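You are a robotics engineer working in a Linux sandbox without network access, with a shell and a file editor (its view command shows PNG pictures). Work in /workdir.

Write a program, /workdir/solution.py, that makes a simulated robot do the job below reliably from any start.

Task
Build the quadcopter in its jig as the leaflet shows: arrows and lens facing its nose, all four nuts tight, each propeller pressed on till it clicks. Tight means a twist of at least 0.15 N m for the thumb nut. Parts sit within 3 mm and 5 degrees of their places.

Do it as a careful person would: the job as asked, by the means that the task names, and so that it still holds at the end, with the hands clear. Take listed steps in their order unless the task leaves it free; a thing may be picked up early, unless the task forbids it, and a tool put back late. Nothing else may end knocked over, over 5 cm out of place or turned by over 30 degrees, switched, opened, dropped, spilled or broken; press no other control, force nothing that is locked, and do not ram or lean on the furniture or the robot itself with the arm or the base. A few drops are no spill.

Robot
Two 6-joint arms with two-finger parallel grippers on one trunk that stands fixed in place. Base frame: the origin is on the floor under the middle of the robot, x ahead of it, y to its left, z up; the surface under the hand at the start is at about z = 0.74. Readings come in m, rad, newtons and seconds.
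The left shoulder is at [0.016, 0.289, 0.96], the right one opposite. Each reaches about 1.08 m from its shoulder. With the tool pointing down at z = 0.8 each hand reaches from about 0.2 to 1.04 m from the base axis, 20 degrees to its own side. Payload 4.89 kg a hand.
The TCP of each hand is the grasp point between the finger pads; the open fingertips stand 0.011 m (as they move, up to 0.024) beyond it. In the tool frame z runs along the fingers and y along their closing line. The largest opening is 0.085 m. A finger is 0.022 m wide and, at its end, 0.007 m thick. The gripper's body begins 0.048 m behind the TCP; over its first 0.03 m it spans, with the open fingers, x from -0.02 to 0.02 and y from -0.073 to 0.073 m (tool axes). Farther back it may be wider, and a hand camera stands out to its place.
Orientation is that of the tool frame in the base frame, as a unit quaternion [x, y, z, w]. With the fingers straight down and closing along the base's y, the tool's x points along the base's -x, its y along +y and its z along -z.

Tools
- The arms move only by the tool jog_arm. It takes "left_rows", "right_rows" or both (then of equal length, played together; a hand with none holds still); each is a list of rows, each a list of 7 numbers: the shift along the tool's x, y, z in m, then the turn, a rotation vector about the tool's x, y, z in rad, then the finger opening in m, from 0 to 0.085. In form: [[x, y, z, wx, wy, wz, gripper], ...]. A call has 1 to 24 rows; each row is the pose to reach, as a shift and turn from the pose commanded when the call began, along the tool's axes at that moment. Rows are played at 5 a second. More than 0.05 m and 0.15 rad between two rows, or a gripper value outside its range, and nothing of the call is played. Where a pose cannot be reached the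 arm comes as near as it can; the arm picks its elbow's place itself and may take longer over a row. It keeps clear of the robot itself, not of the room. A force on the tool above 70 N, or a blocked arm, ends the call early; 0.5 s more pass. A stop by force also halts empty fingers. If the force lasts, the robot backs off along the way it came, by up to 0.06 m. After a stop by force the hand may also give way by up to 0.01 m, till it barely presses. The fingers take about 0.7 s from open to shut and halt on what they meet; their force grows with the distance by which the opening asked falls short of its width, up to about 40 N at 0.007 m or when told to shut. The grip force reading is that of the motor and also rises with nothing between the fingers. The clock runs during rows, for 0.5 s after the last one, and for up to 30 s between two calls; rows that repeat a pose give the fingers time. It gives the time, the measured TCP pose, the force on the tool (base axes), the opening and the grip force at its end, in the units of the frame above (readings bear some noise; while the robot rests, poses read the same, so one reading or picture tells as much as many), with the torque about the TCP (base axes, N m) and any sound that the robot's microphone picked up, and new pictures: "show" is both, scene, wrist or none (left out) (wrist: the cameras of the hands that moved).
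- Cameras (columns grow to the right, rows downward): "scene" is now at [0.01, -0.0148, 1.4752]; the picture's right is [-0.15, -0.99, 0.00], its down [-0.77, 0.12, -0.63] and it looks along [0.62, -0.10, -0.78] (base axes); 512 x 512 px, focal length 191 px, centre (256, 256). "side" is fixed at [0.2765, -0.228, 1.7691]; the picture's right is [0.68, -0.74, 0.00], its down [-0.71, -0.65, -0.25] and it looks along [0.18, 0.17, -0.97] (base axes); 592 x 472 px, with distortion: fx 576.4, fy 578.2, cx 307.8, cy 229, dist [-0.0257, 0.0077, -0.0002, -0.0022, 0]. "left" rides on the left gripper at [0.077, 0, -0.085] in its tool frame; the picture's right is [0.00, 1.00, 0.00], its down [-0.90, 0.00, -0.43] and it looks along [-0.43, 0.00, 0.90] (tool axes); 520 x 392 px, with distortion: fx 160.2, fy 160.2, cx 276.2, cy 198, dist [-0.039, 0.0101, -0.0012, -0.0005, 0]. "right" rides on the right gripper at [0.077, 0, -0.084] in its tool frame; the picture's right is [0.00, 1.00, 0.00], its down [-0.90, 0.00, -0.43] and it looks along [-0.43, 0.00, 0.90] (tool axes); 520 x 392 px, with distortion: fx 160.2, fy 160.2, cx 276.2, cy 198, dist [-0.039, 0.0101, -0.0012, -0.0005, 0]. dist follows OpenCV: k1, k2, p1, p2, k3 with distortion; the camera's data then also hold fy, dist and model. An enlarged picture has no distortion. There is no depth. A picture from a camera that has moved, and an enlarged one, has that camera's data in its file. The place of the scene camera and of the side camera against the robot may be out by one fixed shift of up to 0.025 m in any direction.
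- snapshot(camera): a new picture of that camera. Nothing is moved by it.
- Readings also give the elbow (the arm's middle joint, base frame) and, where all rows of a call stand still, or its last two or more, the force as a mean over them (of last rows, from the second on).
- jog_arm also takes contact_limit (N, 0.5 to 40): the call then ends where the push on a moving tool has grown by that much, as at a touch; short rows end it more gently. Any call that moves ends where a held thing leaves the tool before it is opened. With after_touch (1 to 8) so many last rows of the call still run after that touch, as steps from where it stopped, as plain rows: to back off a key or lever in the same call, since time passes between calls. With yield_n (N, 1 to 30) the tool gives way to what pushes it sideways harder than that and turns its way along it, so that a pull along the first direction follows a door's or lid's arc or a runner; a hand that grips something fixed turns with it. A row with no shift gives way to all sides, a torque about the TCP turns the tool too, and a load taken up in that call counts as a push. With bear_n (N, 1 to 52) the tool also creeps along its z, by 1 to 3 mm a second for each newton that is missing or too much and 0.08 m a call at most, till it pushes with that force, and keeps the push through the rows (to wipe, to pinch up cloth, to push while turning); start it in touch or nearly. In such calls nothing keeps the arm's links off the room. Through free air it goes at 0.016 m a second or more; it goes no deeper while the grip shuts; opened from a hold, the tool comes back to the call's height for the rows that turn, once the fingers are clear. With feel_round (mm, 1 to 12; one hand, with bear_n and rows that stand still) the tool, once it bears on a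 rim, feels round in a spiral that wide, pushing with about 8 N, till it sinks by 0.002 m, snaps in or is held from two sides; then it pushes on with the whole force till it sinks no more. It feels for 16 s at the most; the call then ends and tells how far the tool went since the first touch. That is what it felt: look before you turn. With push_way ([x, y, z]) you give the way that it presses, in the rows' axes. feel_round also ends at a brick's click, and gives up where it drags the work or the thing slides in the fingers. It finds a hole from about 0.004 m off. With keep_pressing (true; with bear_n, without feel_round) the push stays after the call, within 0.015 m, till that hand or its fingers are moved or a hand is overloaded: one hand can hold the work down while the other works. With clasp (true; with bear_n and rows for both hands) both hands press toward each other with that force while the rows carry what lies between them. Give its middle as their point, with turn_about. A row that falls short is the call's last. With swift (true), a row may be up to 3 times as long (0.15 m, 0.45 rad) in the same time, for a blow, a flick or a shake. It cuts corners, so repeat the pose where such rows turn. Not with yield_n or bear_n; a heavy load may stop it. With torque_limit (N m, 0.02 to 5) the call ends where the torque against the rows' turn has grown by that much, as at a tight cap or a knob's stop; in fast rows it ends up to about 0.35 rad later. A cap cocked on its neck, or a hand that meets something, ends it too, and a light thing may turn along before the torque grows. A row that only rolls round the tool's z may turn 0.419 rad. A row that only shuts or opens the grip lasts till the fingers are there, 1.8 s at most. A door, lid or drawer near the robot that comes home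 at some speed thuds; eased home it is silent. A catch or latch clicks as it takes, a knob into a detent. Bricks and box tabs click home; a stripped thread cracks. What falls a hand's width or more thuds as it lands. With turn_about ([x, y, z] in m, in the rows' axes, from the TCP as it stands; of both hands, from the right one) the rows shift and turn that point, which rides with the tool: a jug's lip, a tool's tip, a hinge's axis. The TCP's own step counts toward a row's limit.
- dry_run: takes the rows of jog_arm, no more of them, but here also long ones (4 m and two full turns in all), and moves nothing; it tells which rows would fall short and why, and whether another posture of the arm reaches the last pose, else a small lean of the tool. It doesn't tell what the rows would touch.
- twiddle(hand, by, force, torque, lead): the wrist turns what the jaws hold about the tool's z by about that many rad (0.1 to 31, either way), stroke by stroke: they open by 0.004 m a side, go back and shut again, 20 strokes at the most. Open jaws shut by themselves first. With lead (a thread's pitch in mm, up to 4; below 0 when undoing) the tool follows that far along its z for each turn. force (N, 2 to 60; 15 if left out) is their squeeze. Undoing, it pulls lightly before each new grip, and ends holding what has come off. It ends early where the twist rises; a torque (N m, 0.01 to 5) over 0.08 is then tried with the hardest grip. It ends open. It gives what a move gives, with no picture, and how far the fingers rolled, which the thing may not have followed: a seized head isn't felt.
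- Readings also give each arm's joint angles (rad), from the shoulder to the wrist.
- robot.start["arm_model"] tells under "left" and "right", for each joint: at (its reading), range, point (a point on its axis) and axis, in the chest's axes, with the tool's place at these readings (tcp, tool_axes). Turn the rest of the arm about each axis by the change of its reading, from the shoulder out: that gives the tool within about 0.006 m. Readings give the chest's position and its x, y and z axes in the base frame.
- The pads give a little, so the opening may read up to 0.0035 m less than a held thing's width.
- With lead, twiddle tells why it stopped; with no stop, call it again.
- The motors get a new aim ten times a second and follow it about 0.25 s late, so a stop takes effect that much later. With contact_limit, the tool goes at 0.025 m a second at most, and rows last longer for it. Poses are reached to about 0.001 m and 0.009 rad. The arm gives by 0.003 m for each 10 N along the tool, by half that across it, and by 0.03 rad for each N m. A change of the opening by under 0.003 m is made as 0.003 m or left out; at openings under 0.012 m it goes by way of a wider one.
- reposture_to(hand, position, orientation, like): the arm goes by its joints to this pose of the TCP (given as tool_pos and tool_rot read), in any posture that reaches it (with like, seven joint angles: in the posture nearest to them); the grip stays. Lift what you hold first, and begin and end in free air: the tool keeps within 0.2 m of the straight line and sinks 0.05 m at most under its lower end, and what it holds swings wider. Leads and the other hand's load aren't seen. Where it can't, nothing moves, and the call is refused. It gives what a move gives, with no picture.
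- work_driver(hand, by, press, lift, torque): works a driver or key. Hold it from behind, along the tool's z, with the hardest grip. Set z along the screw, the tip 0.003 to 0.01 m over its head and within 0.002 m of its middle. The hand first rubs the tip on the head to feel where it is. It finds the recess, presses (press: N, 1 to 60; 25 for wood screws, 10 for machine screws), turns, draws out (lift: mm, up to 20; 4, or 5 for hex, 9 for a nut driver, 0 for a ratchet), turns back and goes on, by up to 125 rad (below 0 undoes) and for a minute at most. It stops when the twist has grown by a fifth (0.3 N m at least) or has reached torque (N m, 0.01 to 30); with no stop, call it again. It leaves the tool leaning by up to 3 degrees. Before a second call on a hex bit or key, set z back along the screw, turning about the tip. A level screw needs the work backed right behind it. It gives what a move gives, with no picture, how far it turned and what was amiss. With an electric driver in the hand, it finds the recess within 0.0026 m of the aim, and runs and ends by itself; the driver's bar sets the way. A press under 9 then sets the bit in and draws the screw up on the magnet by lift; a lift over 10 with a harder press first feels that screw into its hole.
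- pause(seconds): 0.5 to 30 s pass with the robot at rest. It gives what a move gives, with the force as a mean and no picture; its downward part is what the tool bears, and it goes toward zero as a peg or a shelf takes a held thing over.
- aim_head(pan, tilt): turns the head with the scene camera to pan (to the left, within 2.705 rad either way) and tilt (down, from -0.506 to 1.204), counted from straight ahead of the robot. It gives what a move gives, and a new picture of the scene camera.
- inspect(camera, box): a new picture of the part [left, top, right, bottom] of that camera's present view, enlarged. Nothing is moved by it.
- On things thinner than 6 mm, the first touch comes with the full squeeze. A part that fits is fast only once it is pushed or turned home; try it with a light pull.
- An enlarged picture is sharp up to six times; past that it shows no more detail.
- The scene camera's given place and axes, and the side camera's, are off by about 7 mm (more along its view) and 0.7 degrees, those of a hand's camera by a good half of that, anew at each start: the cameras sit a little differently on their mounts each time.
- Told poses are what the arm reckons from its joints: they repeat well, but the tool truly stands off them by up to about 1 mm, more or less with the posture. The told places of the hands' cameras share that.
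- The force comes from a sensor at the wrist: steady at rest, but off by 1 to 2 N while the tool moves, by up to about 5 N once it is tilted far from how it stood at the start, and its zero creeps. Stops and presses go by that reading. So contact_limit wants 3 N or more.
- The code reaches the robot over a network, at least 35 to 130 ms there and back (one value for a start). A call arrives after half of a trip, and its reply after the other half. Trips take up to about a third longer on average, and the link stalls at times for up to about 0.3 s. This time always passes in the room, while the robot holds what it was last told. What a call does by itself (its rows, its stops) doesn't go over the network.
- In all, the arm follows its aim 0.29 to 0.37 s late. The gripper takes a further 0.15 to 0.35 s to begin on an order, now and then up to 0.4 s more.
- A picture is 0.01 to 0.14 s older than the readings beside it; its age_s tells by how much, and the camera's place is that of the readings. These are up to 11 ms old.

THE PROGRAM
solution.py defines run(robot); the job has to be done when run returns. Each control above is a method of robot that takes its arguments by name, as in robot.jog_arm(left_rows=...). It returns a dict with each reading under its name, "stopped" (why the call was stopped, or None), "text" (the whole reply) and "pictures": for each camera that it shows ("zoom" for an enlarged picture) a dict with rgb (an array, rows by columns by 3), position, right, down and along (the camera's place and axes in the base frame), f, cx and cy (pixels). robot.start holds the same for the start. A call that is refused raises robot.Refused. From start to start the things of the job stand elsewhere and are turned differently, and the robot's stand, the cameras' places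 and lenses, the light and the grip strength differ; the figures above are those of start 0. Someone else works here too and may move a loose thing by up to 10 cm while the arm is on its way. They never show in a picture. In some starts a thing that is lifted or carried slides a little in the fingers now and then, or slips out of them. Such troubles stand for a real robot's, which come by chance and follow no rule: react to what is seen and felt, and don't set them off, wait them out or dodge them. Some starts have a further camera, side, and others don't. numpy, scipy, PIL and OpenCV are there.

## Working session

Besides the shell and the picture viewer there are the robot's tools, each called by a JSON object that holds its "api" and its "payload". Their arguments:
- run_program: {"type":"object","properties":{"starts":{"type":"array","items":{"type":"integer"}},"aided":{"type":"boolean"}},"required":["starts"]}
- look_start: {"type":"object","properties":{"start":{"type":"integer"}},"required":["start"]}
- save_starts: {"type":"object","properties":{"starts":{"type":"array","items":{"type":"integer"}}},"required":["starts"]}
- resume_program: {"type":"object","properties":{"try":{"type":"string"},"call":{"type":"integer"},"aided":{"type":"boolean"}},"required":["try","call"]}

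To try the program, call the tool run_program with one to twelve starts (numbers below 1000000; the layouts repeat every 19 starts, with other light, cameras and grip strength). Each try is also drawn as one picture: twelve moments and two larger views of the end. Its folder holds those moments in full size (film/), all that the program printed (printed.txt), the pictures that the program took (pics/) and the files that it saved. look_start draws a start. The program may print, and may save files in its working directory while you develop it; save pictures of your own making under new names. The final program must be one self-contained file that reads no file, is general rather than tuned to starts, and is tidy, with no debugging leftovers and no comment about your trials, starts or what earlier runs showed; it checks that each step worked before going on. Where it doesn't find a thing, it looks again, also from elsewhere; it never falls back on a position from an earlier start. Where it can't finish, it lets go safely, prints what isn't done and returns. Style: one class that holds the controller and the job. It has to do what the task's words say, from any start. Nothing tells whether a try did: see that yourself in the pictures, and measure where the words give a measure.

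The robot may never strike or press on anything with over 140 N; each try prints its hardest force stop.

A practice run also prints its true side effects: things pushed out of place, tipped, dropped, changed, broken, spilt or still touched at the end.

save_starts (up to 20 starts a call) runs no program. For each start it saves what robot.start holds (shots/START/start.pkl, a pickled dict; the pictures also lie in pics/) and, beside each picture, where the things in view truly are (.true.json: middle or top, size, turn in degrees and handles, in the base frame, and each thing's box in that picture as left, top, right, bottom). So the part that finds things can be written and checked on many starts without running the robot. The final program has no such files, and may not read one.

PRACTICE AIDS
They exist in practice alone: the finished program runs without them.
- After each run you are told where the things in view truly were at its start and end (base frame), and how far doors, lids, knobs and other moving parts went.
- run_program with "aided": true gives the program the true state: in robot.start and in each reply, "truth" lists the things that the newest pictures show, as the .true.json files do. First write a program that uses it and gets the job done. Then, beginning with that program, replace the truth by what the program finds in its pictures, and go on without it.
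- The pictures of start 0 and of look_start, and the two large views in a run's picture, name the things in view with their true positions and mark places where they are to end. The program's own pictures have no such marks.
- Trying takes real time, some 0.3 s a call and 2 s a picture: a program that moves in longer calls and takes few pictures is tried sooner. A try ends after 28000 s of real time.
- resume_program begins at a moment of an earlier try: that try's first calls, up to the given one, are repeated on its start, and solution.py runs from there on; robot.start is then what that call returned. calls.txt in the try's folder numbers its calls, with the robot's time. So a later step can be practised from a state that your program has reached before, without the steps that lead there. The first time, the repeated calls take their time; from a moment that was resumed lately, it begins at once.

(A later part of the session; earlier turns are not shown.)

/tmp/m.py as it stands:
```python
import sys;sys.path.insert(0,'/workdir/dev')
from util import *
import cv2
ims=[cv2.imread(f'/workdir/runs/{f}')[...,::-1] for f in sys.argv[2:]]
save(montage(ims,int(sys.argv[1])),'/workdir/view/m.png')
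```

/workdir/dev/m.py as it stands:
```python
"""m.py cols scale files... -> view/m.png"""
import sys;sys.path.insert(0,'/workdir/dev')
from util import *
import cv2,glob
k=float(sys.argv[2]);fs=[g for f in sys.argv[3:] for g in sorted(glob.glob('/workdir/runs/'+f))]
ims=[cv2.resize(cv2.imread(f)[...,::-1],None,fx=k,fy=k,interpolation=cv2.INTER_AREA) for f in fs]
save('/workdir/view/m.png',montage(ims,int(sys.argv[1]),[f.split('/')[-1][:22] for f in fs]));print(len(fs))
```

```bash
cd /workdir && for s in 76 82 85 89 92; do echo "--- $s"; grep -B4 "has shifted" runs/014_start$s/log.txt | grep "gripped\|inhand\|lowered" | cut -c1-150; done; echo; grep "== \|plan \|gripped\|inhand\|lowered\|examine\|shaft\|set down" runs/014_start89/log.txt | sed -n '/== rear left prop/,$p' | cut -c1-170; python dev/m.py 4 0.6 '014_start76/s*_grip_camera.jpg' '014_start76/s*_held_camera.jpg' '014_start82/s*_grip_camera.jpg' '014_start82/s*_held_camera.jpg' '014_start85/s*_grip_camera.jpg' '014_start85/s*_held_camera.jpg'
```

```text
--- 76
 432.6 c287    gripped d [0.1 0.4 0. ] [ 0.1 -0.4  0. ] own c1.04 s0.57 F[0.3 0.5 0.6] w23.9 g36
 440.2 c290    inhand d [-0.5  0.2  1.6] [ 0.  -1.1 -0.1] own c1.14 s0.65 
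--- 82
 411.1 c290    gripped d [0.1 0.6 0. ] [ 0.  -0.   0.3] own c1.06 s0.54 F[ 0.6 -0.1  0.7] w23.9 g30
 417.4 c293    inhand d [-0.7 -0.7  1.8] [-0.  -1.2  0. ] own c1.04 s0.59 
--- 85
 487.6 c328    gripped d [ 0.5  0.3 -0. ] [-0.   0.1 -0.3] own c1.16 s0.55 F[0.2 0.4 1.6] w24.1 g28
 494.3 c331    inhand d [ 0.  -0.9  3.8] [-0.1  0.9  0.2] own c1.10 s0.60 
 537.1 c360    gripped d [-0.1 -0.6  0. ] [-0.1 -0.3 -0.1] own c1.14 s0.59 F[-0.2  0.1  0.6] w24.1 g28
 541.3 c363    inhand d [-0.5 -0.1  2. ] [-0.1 -0.8  0.2] own c1.08 s0.62 
--- 89
1540.2 c649    gripped d [ 0.1 -0.2  0. ] [ 0.  -0.1  0.3] own c0.99 s0.36 F[ 0.7 -0.7 -0.5] w15.1 g22
1547.6 c655    inhand d [-0.   0.4 -1.6] [ 0.  -0.3  0. ] own c0.98 s0.37 
--- 92
1699.3 c757    gripped d [0.1 0.4 0. ] [ 0.  -0.   0.3] own c0.92 s0.37 F[0.  0.1 0.3] w14.8 g29
1706.7 c763    inhand d [-0.   0.3 -1.8] [ 0.  -0.3 -0.8] own c0.82 s0.28 
1740.2 c787    gripped d [0.4 0.9 0. ] [ 0.  -0.2  0.2] own c0.86 s0.33 F[ 0.2 -0.1  0.7] w14.8 g28
1748.1 c793    inhand d [-0.1 -0.  -1.8] [ 0.  -0.4 -0.6] own c0.73 s0.29 

1522.8 c634  == rear left propeller
1526.8 c639    plan cost 2.5 fit w15 open 24 tilt 0 head -1.57 tip [0.  0.  1.5] -> [-91.9 91.8 25.6] tilt 0.0 yaw -45.0 tilt 0 head -0.78
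1529.3 c642    plan cost 2.5 fit w15 open 24 tilt 0 head -1.57 tip [0.  0.  1.5] -> [-91.9 91.8 25.6] tilt 0.0 yaw -45.0 tilt 0 head -0.78
1540.2 c649    gripped d [ 0.1 -0.2  0. ] [ 0.  -0.1  0.3] own c0.99 s0.36 F[ 0.7 -0.7 -0.5] w15.1 g22
1545.5 c652    shaft -93.2 90.2 moved [-1.2 -1.2]
1547.6 c655    inhand d [-0.   0.4 -1.6] [ 0.  -0.3  0. ] own c0.98 s0.37 
1561.0 c662    set down orange propeller [68.2 -181.7 -11.2] tilt 0.3 yaw -45.0 c0.93 s0.36 l0.31
1563.9 c665  == rear left propeller
1567.2 c670    plan cost 2.3 fit w15 open 24 tilt 0 head -0.78 tip [0.  0.  1.5] -> [-93.2 90.2 25.6] tilt 0.0 yaw -45.0 tilt 0 head -0.78
1569.8 c673    plan cost 2.3 fit w15 open 24 tilt 0 head -0.78 tip [0.  0.  1.5] -> [-93.2 90.2 25.6] tilt 0.0 yaw -45.0 tilt 0 head -0.78
1579.8 c680    gripped d [-0.1  0.  -0. ] [-0.  -0.1  0.2] own c0.99 s0.37 F[ 0.2 -0.6 -0.1] w14.8 g23
1584.9 c683    shaft -93.3 90.4 moved [-1.3 -0.9]
1587.0 c686    inhand d [-0.   0.1 -1.1] [ 0.  -0.1 -0. ] own c0.98 s0.37 
1592.9 c690    lowered to 33.4 (rest 30.6) F[-0.9 -1.   1.7] w14.8 g23
1610.2 c691    lowered to 27.2 (rest 30.6) F[1.3 2.  6.3] w14.8 g22
1629.5 c704    examine DOUBT orange propeller [-92.4 91.6 25.6] tilt 0.0 yaw -46.6 c0.23 s0.17 l0.39 d [ 0.9  1.2 -0. ]
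1632.1 c706  == rear left propeller
1639.5 c712    plan cost 3.8 fit w15 open 24 tilt 0 head -0.92 tip [0.  0.  1.5] -> [-93.3 90.4 25.6] tilt 0.0 yaw 135.0 tilt 0 head -0.79
1641.7 c714    examine OK orange propeller [-93.0 90.0 26.9] tilt 0.0 yaw -52.8 c0.99 s0.44 l0.37 d [ 0.3 -0.4  1.3]
15
```

View /workdir/view/m.png

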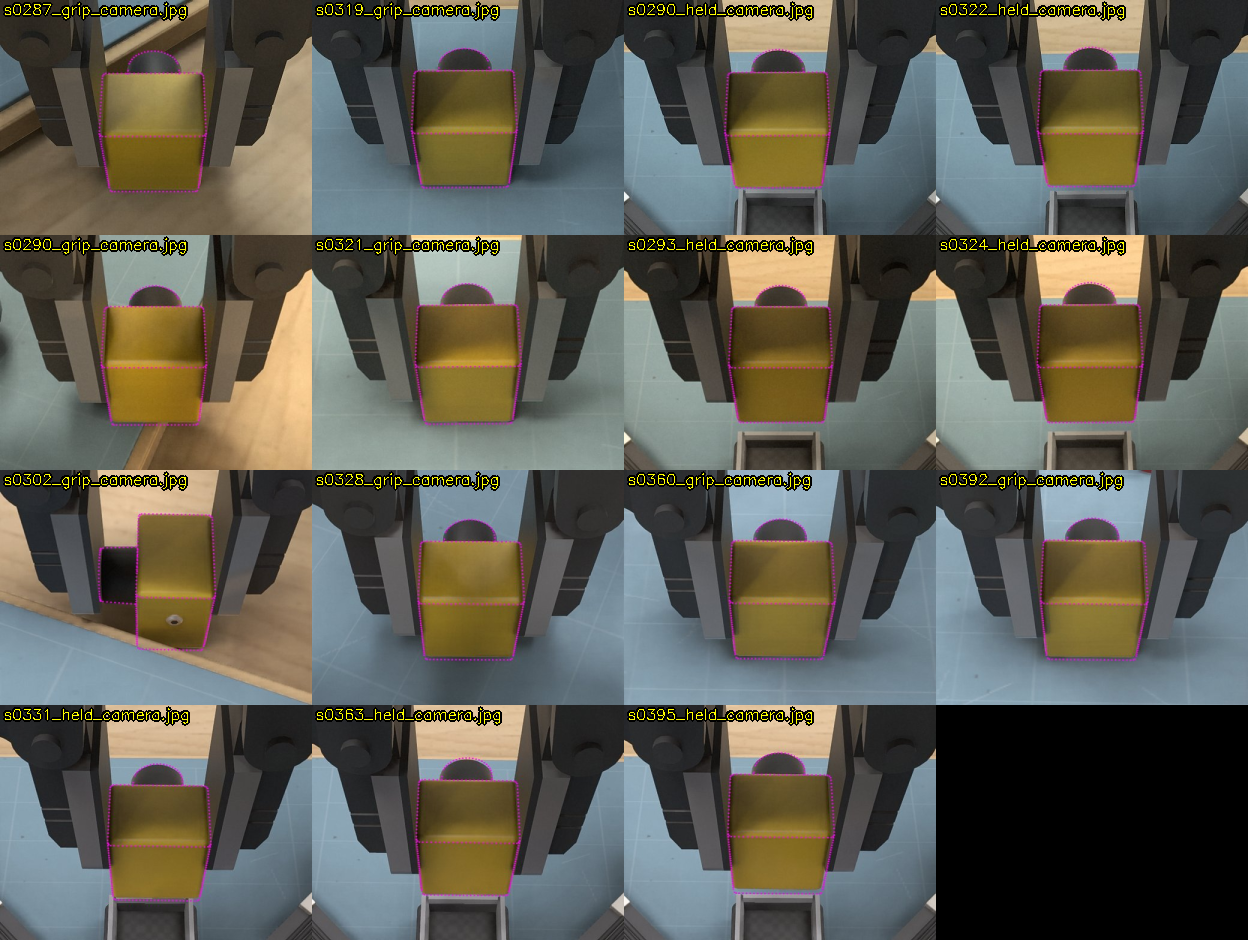

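```bash
cd /workdir && cat > dev/slide.py <<'P'
import re,glob,sys,collections,numpy as np
D=collections.defaultdict(list)
for f in [g for r in sys.argv[1:] for g in sorted(glob.glob(f'/workdir/runs/{r}*/log.txt'))]:
    kind=None;d=None
    for l in open(f):
        if ' == ' in l: kind=l.split()[-1];d=None
        if ' inhand d' in l:
            a=re.findall(r'\[([^\]]*)\]',l);d=[float(x) for x in (a[0]+' '+a[1]).split()];n=l.split()[1]
        if 'lowered to' in l and d:
            h,r=map(float,re.findall(r'lowered to (\S+) \(rest (\S+)\)',l)[0]);D[kind].append((d[2],h-r,d[0],d[1],d[4],d[5],f.split('start')[1].split('/')[0],n));d=None
for k,v in D.items():
    a=np.array([x[:6] for x in v]);ok=np.abs(a[:,1])<2.2
    print(k,len(a),'dz mean %.2f sd %.2f | low mean %.2f sd %.2f | slope %.2f | dx sd %.2f dy sd %.2f pitch sd %.2f spin sd %.2f'%(a[ok,0].mean(),a[ok,0].std(),a[ok,1].mean(),a[ok,1].std(),np.polyfit(a[ok,0],a[ok,1],1)[0],*a[ok,2:].std(0)))
    print('    odd',[(x[6],x[7],x[0],round(x[1],1)) for x in v if abs(x[0])>1.2 or abs(x[1])>1.5])
P
python dev/slide.py 012 014
```

```text
arm 76 dz mean -0.01 sd 0.67 | low mean -0.39 sd 0.55 | slope -0.53 | dx sd 0.05 dy sd 0.37 pitch sd 0.58 spin sd 0.19
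    odd [('46', 'c191', 0.0, 40.9), ('69', 'c119', -2.0, 1.0), ('78', 'c208', 0.3, 40.6), ('86', 'c230', 1.5, -0.6), ('89', 'c111', -2.7, -0.2)]
controller 38 dz mean -0.03 sd 0.52 | low mean -0.32 sd 0.57 | slope -0.83 | dx sd 0.30 dy sd 0.58 pitch sd 0.95 spin sd 0.16
    odd [('85', 'c274', -1.7, 1.3)]
camera 20 dz mean 0.08 sd 0.63 | low mean -1.11 sd 0.57 | slope -0.74 | dx sd 0.42 dy sd 0.37 pitch sd 0.94 spin sd 0.30
    odd [('46', 'c306', 0.8, 5.5), ('50', 'c331', 0.8, -1.6), ('58', 'c330', 0.6, 6.4), ('60', 'c318', 0.9, 5.9), ('60', 'c326', 0.4, 5.3), ('61', 'c310', 0.8, 6.1), ('69', 'c290', 1.3, -2.3), ('76', 'c322', 0.4, 5.9), ('78', 'c304', 1.0, -2.4), ('82', 'c324', 0.3, 6.0), ('86', 'c344', 0.9, -1.6), ('89', 'c275', 0.6, 5.6), ('90', 'c280', 0.4, 5.6), ('91', 'c272', 0.2, 6.3), ('93', 'c314', 0.8, -1.7)]
sleeve 73 dz mean -0.04 sd 0.39 | low mean -1.31 sd 0.62 | slope -0.35 | dx sd 0.13 dy sd 0.35 pitch sd 0.35 spin sd 0.18
    odd [('45', 'c438', 0.1, -1.7), ('45', 'c465', 0.2, -2.1), ('45', 'c488', -0.2, -1.8), ('45', 'c515', -1.2, -1.7), ('46', 'c343', 0.4, -2.6), ('46', 'c416', -0.5, 34.7), ('49', 'c366', 0.1, -1.6), ('50', 'c383', -0.4, -1.8), ('50', 'c430', 0.1, -1.7), ('58', 'c429', 0.7, -1.9), ('58', 'c454', 0.6, -2.0), ('58', 'c478', 0.2, -1.9), ('60', 'c451', -0.1, -1.8), ('61', 'c415', 0.3, -1.9), ('69', 'c341', 0.3, -1.8), ('69', 'c366', -0.4, -1.9), ('69', 'c418', 0.2, -1.7), ('76', 'c373', 0.1, -1.7), ('76', 'c399', 0.1, 32.6), ('78', 'c348', 0.1, -1.7), ('78', 'c373', 0.6, -1.9), ('78', 'c440', -0.0, -1.9), ('82', 'c427', 0.0, -1.8), ('85', 'c422', 0.2, -1.7), ('85', 'c471', 0.3, -2.0), ('85', 'c496', 0.0, -2.4), ('86', 'c395', -0.0, -1.8), ('89', 'c327', 0.2, -2.5), ('89', 'c350', 0.0, -1.9), ('89', 'c376', 0.3, -1.8), ('90', 'c306', 0.2,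 -1.6), ('90', 'c340', -0.4, -1.6), ('91', 'c298', -0.5, 21.3), ('91', 'c324', 0.2, 35.4), ('91', 'c331', -0.7, 33.0), ('91', 'c358', 1.1, 35.4), ('91', 'c387', -0.3, 36.4), ('91', 'c421', -0.1, 35.3), ('92', 'c422', 0.1, -1.6), ('92', 'c450', -0.2, -3.0), ('93', 'c412', 0.1, -1.8)]
plate 17 dz mean -0.05 sd 0.32 | low mean -0.26 sd 0.30 | slope -0.33 | dx sd 0.17 dy sd 0.19 pitch sd 0.16 spin sd 0.07
    odd [('91', 'c663', -0.6, 2.6)]
nut 66 dz mean -0.05 sd 0.31 | low mean -0.20 sd 0.56 | slope -0.12 | dx sd 0.10 dy sd 0.27 pitch sd 0.33 spin sd 0.26
    odd [('82', 'c518', -0.7, 2.6), ('93', 'c613', 0.3, 2.0)]
propeller 64 dz mean -0.08 sd 0.54 | low mean 0.03 sd 1.01 | slope -0.02 | dx sd 0.04 dy sd 0.26 pitch sd 0.22 spin sd 0.15
    odd [('45', 'c720', -0.1, 1.9), ('46', 'c628', -0.3, -2.8), ('46', 'c699', 0.2, -1.8), ('46', 'c732', -0.2, -2.6), ('49', 'c620', 0.4, -2.7), ('49', 'c656', 0.6, 1.6), ('49', 'c692', 0.4, -2.5), ('49', 'c726', -0.4, 2.4), ('58', 'c694', 0.1, -2.5), ('58', 'c771', -0.6, -2.8), ('58', 'c805', -0.2, -2.8), ('60', 'c734', -0.5, -3.2), ('61', 'c632', 1.0, -2.9), ('61', 'c744', -1.3, 0.5), ('69', 'c670', 0.4, -2.4), ('69', 'c707', 0.6, -2.5), ('69', 'c745', -0.4, -2.8), ('69', 'c804', -1.4, -2.3), ('76', 'c592', 0.0, -3.0), ('76', 'c627', -0.5, -2.7), ('76', 'c662', -0.9, -2.9), ('76', 'c697', -0.4, -2.9), ('78', 'c635', 0.5, -2.5), ('78', 'c672', 0.4, -1.6), ('82', 'c657', 0.2, -2.9), ('82', 'c695', 0.7, -2.4), ('82', 'c733', 0.2, -2.6), ('82', 'c769', -0.7, -2.2), ('85', 'c685', 0.2, -2.5), ('85', 'c761', -0.2, -2.8), ('85', 'c799', -0.1, -2.8), ('86', 'c606', 0.2, -2.6), ('86', 'c645', 0.2, -2.6), ('86', 'c682', -0.4, -2.2), ('89', 'c617', -0.6, -2.9), ('89', 'c686', -1.1, 2.8), ('91', 'c808', -0.3, -3.2), ('91', 'c886', -0.3, -1.9), ('91',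 'c925', -0.1, -2.4), ('92', 'c649', 0.7, -3.4), ('92', 'c687', 0.1, -1.6), ('93', 'c723', -0.4, -3.0)]
```

```bash
cd /workdir && for s in 76 78 91 93; do echo "--- $s"; grep TRACK runs/014_start$s/log.txt | sed -e 's/ s0\.[0-9]*//g' -e 's/hole //g; s/motor //g' | cut -c20-190; done
```

```text
--- 76
K l rear left arm          frame [0.1 0.0 0.0]  0.1 0.5 (-0.1 0.6) -0.3 (0.5 0.1) 0.3 (-0.3 0.2) 0.3 (0.3 0.7)
K r speed controller       frame [-0.1 0.2 0.0]  0.1 0.5 (-0.0 0.9) -0.1 (0.7 0.4) 0.2 (-0.4 -0.1) 0.2 (0.0 0.4)
K r flight controller      frame [-0.2 -0.0 -0.0]  -0.0 0.5 (0.1 0.9) -0.1 (0.3 0.2) 0.1 (-0.3 -0.2) 0.3 (0.1 0.6)
K r camera                 frame [-0.1 -0.1 0.0]  0.2 0.6 (0.1 1.1) 0.0 (0.0 0.1) 0.5 (0.3 1.0) 0.3 (0.2 0.8)
K l rear left sleeve       frame [-0.4 0.2 0.0]  -0.2 0.7 (0.3 1.4) 0.2 (-0.1 0.2) 0.9 (-0.4 1.0) 0.5 (-0.0 0.8)
K r top plate              frame [-0.3 0.1 0.0]  -0.2 0.7 (0.3 1.4) 0.1 (-0.1 0.1) 1.0 (-0.5 1.0) 0.5 (0.0 0.9)
K r front left nut         frame [-0.4 0.1 -0.0]  -0.0 0.6 (0.3 1.2) 0.0 (-0.3 -0.3) 1.3 (-1.0 1.0) 0.3 (0.1 0.5)
K r front right nut        frame [0.0 -0.1 -0.0]  -0.2 0.5 (-0.2 0.6) 0.4 (-0.4 0.3) 0.9 (-0.5 0.9) 0.7 (-0.1 1.0)
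K r rear right nut         frame [-0.4 0.2 0.0]  -0.2 0.5 (0.2 1.0) 0.1 (-0.4 -0.3) 0.5 (-1.1 -0.2) 0.7 (-0.1 1.1)
K r rear left nut          frame [0.0 -0.3 0.0]  -0.0 0.5 (-0.2 0.6) 0.4 (-0.4 0.3) 1.0 (-0.3 1.3) 1.0 (0.2 1.8)
K r front left propeller   frame [0.1 -0.5 0.0]  -0.1 0.4 (-0.4 0.2) 0.4 (-0.4 0.2) 1.0 (-0.1 1.4) 1.0 (0.1 1.8)
K r front right propeller  frame [0.0 -0.2 -0.0]  -0.0 0.6 (-0.2 0.7) 0.5 (-0.3 0.5) 1.1 (-0.2 1.6) 1.1 (0.2 2.0)
K r rear right propeller   frame [0.3 -0.1 0.0]  0.0 0.5 (-0.2 0.7) 0.6 (-0.1 0.9) 1.1 (-0.2 1.6) 1.1 (-0.1 1.7)
K r rear left propeller    frame [0.4 -0.0 0.0]  -0.1 0.5 (-0.3 0.4) 0.6 (0.0 0.9) 1.0 (-0.2 1.4) 0.6 (-0.1 0.9)
--- 78
K l rear left arm          frame [-0.1 0.0 0.0]  0.1 0.2 (0.1 0.4) 0.2 (-0.3 0.0) -0.4 (-0.1 -0.6) -2.2 (0.5 -3.0)
K r speed controller       frame [-0.1 0.2 0.0]  0.2 0.2 (0.3 0.5) 0.2 (-0.0 0.3) -0.3 (-0.2 -0.6) -2.2 (0.4 -3.1)
K r flight controller      frame [-0.3 0.4 -0.0]  0.1 0.3 (0.4 0.8) 0.3 (-0.1 0.3) -0.5 (-0.2 -1.0) -2.2 (0.4 -3.1)
K l camera                 frame [0.2 0.0 0.0]  0.1 0.1 (0.1 0.3) 0.3 (-0.2 0.2) -0.3 (0.1 -0.4) -2.1 (0.3 -3.1)
K l rear left sleeve       frame [-0.5 0.2 0.0]  -0.2 0.3 (0.3 0.8) 0.1 (-0.2 -0.1) -0.4 (-0.3 -1.0) -2.2 (0.6 -3.0)
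K r top plate              frame [-0.1 0.3 0.0]  0.0 0.3 (0.3 0.8) 0.3 (0.1 0.5) -0.3 (-0.3 -0.8) -2.3 (0.3 -3.4)
K r front left nut         frame [0.2 0.5 0.0]  -0.2 -0.3 (0.1 -0.3) 0.2 (-0.1 0.2) -0.3 (-0.4 -0.8) -2.3 (-0.2 -3.8)
K r front right nut        frame [0.3 0.0 -0.0]  0.0 0.1 (-0.2 0.0) 0.6 (0.1 1.0) -0.4 (-0.1 -0.7) -1.5 (0.3 -2.0)
K r rear right nut         frame [0.1 0.5 0.0]  -0.1 0.0 (0.2 0.3) 0.3 (0.1 0.6) -0.6 (-0.6 -1.6) -1.6 (0.0 -2.5)
K l rear left nut          frame [0.0 0.0 0.0]  -0.2 0.1 (-0.1 0.0) 0.3 (-0.3 0.2) -0.6 (-0.1 -1.1) -1.3 (0.2 -1.9)
K r front left propeller   frame [0.2 0.4 0.0]  -0.1 -0.0 (0.2 0.2) 0.4 (0.2 0.8) -0.4 (-0.5 -1.2) -1.5 (-0.0 -2.4)
K r front right propeller  frame [0.3 0.6 0.0]  0.0 0.2 (0.2 0.5) 0.9 (0.3 1.7) -0.3 (-0.4 -0.9) -1.4 (-0.1 -2.3)
K r rear right propeller   frame [0.5 0.3 0.0]  0.0 0.1 (0.1 0.2) 0.8 (0.3 1.5) -0.2 (-0.2 -0.5) -1.4 (-0.2 -2.3)
K r rear left propeller    frame [0.6 0.5 0.0]  -0.1 -0.1 (0.1 -0.1) 0.7 (0.3 1.4) -0.4 (-0.4 -1.0) -1.8 (-0.1 -2.9)
--- 91
K l rear left arm          frame [0.2 0.0 0.0]  -0.4 -0.4 (-0.6 -1.3) -0.5 (-0.3 -1.0) 0.2 (-0.2 0.2) 0.0 (-0.9 -0.8)
K r speed controller       frame [-0.1 0.1 0.0]  -0.3 -0.3 (-0.4 -0.9) -0.6 (-0.3 -1.1) 0.2 (-0.4 0.0) 0.2 (-0.7 -0.4)
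K r flight controller      frame [0.1 0.1 0.0]  -0.2 -0.4 (-0.4 -1.0) -0.5 (-0.3 -1.1) 0.4 (-0.4 0.2) 0.2 (-0.8 -0.4)
K r camera                 frame [-0.4 -0.4 0.0]  0.3 -0.5 (0.5 -0.4) -1.0 (0.2 -1.5) -0.1 (0.2 -0.1) 0.6 (1.1 2.1)
K l rear left sleeve       frame [-0.1 0.4 0.0]  -0.0 2.5 (0.7 4.7) -2.4 (0.7 -3.1) -0.3 (-0.5 -1.0) 0.2 (-0.1 0.3)
K r top plate              frame [0.0 0.3 0.0]  0.2 1.9 (0.1 3.2) -1.9 (0.3 -2.7) -0.6 (-0.1 -1.1) 1.2 (-0.2 1.7)
K l front left nut         frame [-0.2 0.1 0.0]  -0.2 1.7 (-0.3 2.4) -1.7 (-0.2 -2.9) -0.4 (-0.5 -1.1) 1.1 (-0.4 1.4)
K l front right nut        frame [0.0 0.1 0.0]  -0.3 1.6 (-0.5 2.0) -1.8 (-0.0 -2.8) -0.6 (-0.2 -1.1) 1.1 (-0.5 1.3)
K l rear right nut         frame [-0.3 -0.1 0.0]  -0.1 2.1 (-0.2 3.1) -1.3 (-0.1 -2.3) -0.2 (-0.2 -0.6) 1.6 (0.0 2.6)
K l rear left nut          frame [0.1 0.2 0.0]  -0.4 1.6 (-0.4 2.2) -1.6 (0.0 -2.6) -0.6 (-0.3 -1.4) 1.1 (-0.5 1.3)
K r front left propeller   frame [-0.1 0.2 0.0]  -0.3 1.8 (-0.3 2.5) -1.5 (-0.1 -2.5) -0.7 (-0.4 -1.5) 1.2 (-0.4 1.5)
K r front right propeller  frame [0.2 0.1 0.0]  -0.2 2.0 (-0.3 2.9) -1.0 (0.2 -1.4) -0.1 (0.0 -0.2) 1.6 (-0.3 2.2)
K r rear right propeller   frame [-0.2 0.3 0.0]  -0.3 2.1 (-0.2 3.2) -1.2 (0.0 -1.8) -0.4 (-0.3 -1.0) 1.5 (-0.2 2.2)
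K r rear left propeller    frame [-0.0 0.3 0.0]  -0.3 1.8 (-0.2 2.7) -1.4 (0.2 -2.0) -0.7 (-0.3 -1.4) 1.1 (-0.5 1.3)
--- 93
K l rear left arm          frame [-0.1 -0.2 0.0]  0.3 -0.2 (0.2 -0.2) -0.3 (0.2 -0.3) -0.0 (0.7 0.7) 0.0 (1.0 1.0)
K l speed controller       frame [0.1 -0.4 0.0]  0.2 -0.3 (0.1 -0.4) -0.3 (0.3 -0.2) 0.1 (0.8 1.0) 0.1 (0.9 1.0)
K l flight controller      frame [0.3 -0.4 -0.0]  0.2 -0.3 (0.0 -0.5) -0.4 (0.4 -0.2) 0.2 (0.8 1.1) 0.1 (0.8 0.9)
K l camera                 frame [-0.1 -0.5 -0.0]  0.1 -0.3 (0.1 -0.3) -0.3 (0.2 -0.3) 0.1 (0.7 0.9) 0.2 (0.8 1.1)
K l rear left sleeve       frame [0.0 -0.1 0.0]  0.0 -0.3 (-0.0 -0.5) -0.2 (0.1 -0.3) 0.6 (0.2 1.2) 0.5 (0.3 1.1)
K r top plate              frame [-0.0 0.2 0.0]  0.0 -0.3 (0.3 -0.2) -0.3 (0.2 -0.2) 0.5 (-0.1 0.7) 0.5 (0.2 1.0)
K r front left nut         frame [0.3 -0.1 0.0]  -0.2 0.5 (-0.6 0.3) -0.0 (0.0 0.0) 0.8 (-0.3 1.0) 0.8 (-0.5 0.8)
K r front right nut        frame [0.4 -0.2 0.0]  -0.1 0.6 (-0.5 0.4) -0.0 (-0.1 -0.2) 0.5 (-0.4 0.3) 1.1 (-0.4 1.4)
K l rear right nut         frame [0.2 -0.1 0.0]  -0.4 0.3 (-0.7 -0.1) -0.4 (-0.2 -0.8) 0.0 (-0.5 -0.5) 1.0 (-0.6 0.9)
K l rear left nut          frame [0.0 0.3 0.0]  0.1 1.6 (0.1 2.6) 0.8 (0.3 1.5) 1.0 (-0.3 1.3) 2.0 (-0.2 3.0)
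K r front left propeller   frame [0.4 0.2 0.0]  0.2 1.5 (-0.4 2.1) 0.9 (0.4 1.8) 1.0 (-0.0 1.6) 1.8 (-0.4 2.6)
K r front right propeller  frame [0.3 0.2 0.0]  0.2 1.6 (-0.3 2.4) 0.9 (0.4 1.8) 1.1 (0.0 1.8) 2.0 (-0.2 3.0)
K r rear right propeller   frame [0.6 0.1 0.0]  0.2 1.5 (-0.4 2.0) 0.9 (0.5 2.0) 1.1 (0.2 1.9) 2.0 (-0.3 2.8)
K r rear left propeller    frame [0.4 0.1 0.0]  0.1 1.3 (-0.4 1.7) 0.6 (0.4 1.4) 0.9 (-0.1 1.3) 1.7 (-0.4 2.2)
```

```bash
cd /workdir && grep calibrated runs/014_start91/log.txt; grep "== \|gripped\|inhand\|lowered\|examine\|settle\|feel_round" runs/014_start91/log.txt | sed -n '/== front left sleeve/,/== front left nut/p' | sed -e "s/# jog_arm {'bear_n': 9, //" | cut -c14-260 | head -64
```

```text
  36.7 c19   calibrated right mount [ 1.8 -0.8 -6.7] frame [510.1  30.5 767.7] [ 0.  -0.  -0.3]
  84.1 c52   calibrated left mount [5.1 2.6 0.2] frame [510.6  30.3 767.5] [ 0.  -0.  -0.3]
== front left sleeve
  settle miss [ 0.4  0.3 -0.1]
  gripped d [-0.5  0.4  0. ] [-0.   1.2 -0.1] own c0.98 s0.55 F[-0.2 -0.2  0.4] w12.7 g24
  inhand d [ 0.1 -0.2 -0.5] [0.  0.6 0. ] own c0.97 s0.55 
  settle miss [0.4 0.2 0.2]
  lowered to 27.3 (rest 6.0) F[-0.9 -0.3  0. ] w12.0 g23
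   'feel_round': 2} the right tool went since the first touch: [-0.0001, -0.0005, -0.0004] tip z 19.6 F[4.1 2.3 7.3] w12.0 g24
  lowered to 3.2 (rest 6.0) F[4.1 2.3 7.3] w12.0 g24
  examine OK sleeve [26.5 27.0 6.0] tilt 0.1 yaw 12.6 c0.48 s0.45 l0.61 d [-0.5 -0.  -0. ]
== front right sleeve
  settle miss [ 0.1 -0.4  0.2]
  gripped d [-1.  -0.2  0. ] [-0.  -0.4  0.6] own c0.99 s0.65 F[-0.5 -0.4  0.9] w12.7 g24
  inhand d [0.1 0.5 0.2] [ 0.   0.3 -0.1] own c0.97 s0.68 
  settle miss [ 0.6 -0.2 -0.4]
  lowered to 41.4 (rest 6.0) F[-0.5  0.3  1.5] w12.7 g24
   'feel_round': 2} the left tool went since the first touch: [0.0005, -0.0001, -0.011]|stopped in row 2 (left hand): it sank and bears again, or is held from two sides; the commanded pose is now the measured one tip z 44.3 F[-0.2  0.3  2.4] w12.0
  lowered to 29.3 (rest 6.0) F[-0.8  0.6  0.7] w12.0 g23
  inhand d [-0.8 -0.5 -0.7] [ 0.  -2.4  0.1] own c0.95 s0.68 
  settle miss [-0.6  0.6  0.1]
  lowered to 39.0 (rest 6.0) F[-0.1  0.9 -0.2] w12.0 g23
   'feel_round': 3} the left tool went since the first touch: [-0.0039, -0.0009, 0.0003]|stopped in row 2 (left hand): it sank and bears again, or is held from two sides; the commanded pose is now the measured one tip z 17.5 F[-2.1  0.3  2. ] w12.
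  lowered to 3.9 (rest 6.0) F[-3.5  0.7  5.2] w12.0 g23
  examine DOUBT sleeve [22.7 -27.8 6.0] tilt 0.0 yaw -0.0 c0.51 s0.56 l1.76 d [-4.3 -0.8 -0. ]
== front right sleeve
  settle miss [-0.4  0.1  0.2]
  gripped d [0.2 0.4 0. ] [ 0.  -0.1  0.1] own c0.85 s0.50 F[-0.4 -0.2  0.9] w12.7 g24
  inhand d [ 0.  -0.3  1.1] [0.1 0.3 0.3] own c1.00 s0.61 
  settle miss [-0.2  0.2  0.4]
  lowered to 41.4 (rest 6.0) F[-0.8 -0.1  0.6] w12.7 g24
   'feel_round': 2} the left tool went since the first touch: [-0.0026, 0.0003, -0.0368]|stopped in row 2 (left hand): it sank and bears again, or is held from two sides; the commanded pose is now the measured one tip z 21.9 F[-0.3 -0.4  2.7] w12.
  lowered to 4.1 (rest 6.0) F[-0.6  0.   5.5] w12.7 g24
  examine DOUBT sleeve [23.8 -26.4 6.0] tilt 0.0 yaw 1.3 c0.62 s0.54 l0.40 d [-3.2  0.6  0. ]
== front right sleeve
  settle miss [ 0.2  0.2 -0.1]
  gripped d [0.1 0.3 0. ] [ 0.   0.2 -0.2] own c0.82 s0.48 F[-0.1 -0.2  1.6] w12.7 g24
  inhand d [-0.2 -0.  -0.3] [ 0.1 -0.4 -0.1] own c1.01 s0.62 
  settle miss [-0.3  0.2 -0.2]
  lowered to 42.4 (rest 6.0) F[0.1 0.2 2.1] w12.7 g24
   'feel_round': 2} the right tool went since the first touch: [-0.0026, -0.0006, -0.0372]|stopped in row 2 (right hand): it sank and bears again, or is held from two sides; the commanded pose is now the measured one tip z 22.2 F[-0.2 -0.5  1.3] w
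  lowered to 5.1 (rest 6.0) F[-0.3 -0.6  4.2] w12.7 g24
  examine DOUBT sleeve [24.5 -27.5 6.0] tilt 0.1 yaw -14.9 c0.82 s0.45 l0.36 d [-2.5 -0.5 -0. ]
== front right sleeve
  examine OK sleeve [24.9 -27.2 5.2] tilt 0.1 yaw 0.3 c0.82 s0.57 l0.41 d [-2.1 -0.2 -0.8]
== rear right sleeve
  settle miss [-0.3 -0.1 -0. ]
  gripped d [-0.6 -0.5 -0. ] [ 0. -0.  0.] own c0.97 s0.69 F[0.  0.1 0.6] w12.7 g23
  inhand d [-0.   0.3 -0.1] [0.1 0.1 0.3] own c1.00 s0.72 
  settle miss [-0.2 -0.3 -0. ]
  lowered to 41.3 (rest 6.0) F[-0.5  0.2  0.3] w12.7 g23
   'feel_round': 2} the left tool went since the first touch: [0.0002, -0.0002, -0.0026] tip z 17.1 F[-2.3  0.  11.7] w12.7 g23
  lowered to 3.5 (rest 6.0) F[-2.3  0.  11.7] w12.7 g23
  examine OK sleeve [-27.3 -27.1 6.0] tilt 0.0 yaw 13.3 c0.79 s0.59 l1.82 d [-0.3 -0.1  0. ]
== rear left sleeve
  settle miss [-0.5 -0.2 -0.2]
  gripped d [-0.1 -0.   0.3] [-0.   1.5  0.4] own c0.74 s0.65 F[ 0.5 -0.2  0.7] w12.0 g20
== rear left sleeve
  settle miss [ 0.3  0.2 -0.3]
  gripped d [-0.  -1.   0.2] [-0.   0.7  1.8] own c0.91 s0.68 F[ 0.3 -0.4  0.9] w12.0 g20
== rear left sleeve
  settle miss [-0.1 -0.6  0.4]
  gripped d [ 0.  -0.2 -0. ] [-0.  -0.4 -0.1] own c0.99 s0.82 F[-0.9 -0.4  1.4] w24.7 g31
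== rear left sleeve
  settle miss [-0.1 -0.4 -0.2]
  gripped d [-0.1 -0.1  0. ] [-0.   1.3  0.3] own c0.98 s0.72 F[-0.2 -0.5  1.5] w24.7 g25
```

```bash
cd /workdir && ls runs/014_start91 | grep "s02[6-9]\|s03\|s04[0-3]" | tr '\n' ' '; python dev/m.py 4 0.6 '014_start91/s02[6-9]*_track.jpg' '014_start91/s02[6-9]*_seat_*.jpg' '014_start91/s029*_held_*.jpg' '014_start91/s03*_seat_*.jpg' '014_start91/s03[0-5]*_held_*.jpg' '014_start91/s0[56]*_track.jpg'
```

```text
s0262_loc_camera.jpg s0269_grip_camera.jpg s0272_held_camera.jpg s0278_seat_camera.jpg s0280_track.jpg s0283_loc_sleeve.jpg s0287_loc_sleeve.jpg s0295_grip_sleeve.jpg s0298_held_sleeve.jpg s0305_seat_sleeve.jpg s0309_loc_sleeve.jpg s0313_loc_sleeve.jpg s0321_grip_sleeve.jpg s0324_held_sleeve.jpg s0331_held_sleeve.jpg s0340_seat_sleeve.jpg s0343_loc_sleeve.jpg s0347_loc_sleeve.jpg s0355_grip_sleeve.jpg s0358_held_sleeve.jpg s0367_seat_sleeve.jpg s0371_loc_sleeve.jpg s0375_loc_sleeve.jpg s0384_grip_sleeve.jpg s0387_held_sleeve.jpg s0394_seat_sleeve.jpg s0397_loc_sleeve.jpg s0401_loc_sleeve.jpg s0405_loc_sleeve.jpg s0409_loc_sleeve.jpg s0418_grip_sleeve.jpg s0421_held_sleeve.jpg s0429_seat_sleeve.jpg s0432_loc_sleeve.jpg s0437_loc_sleeve.jpg 12
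```

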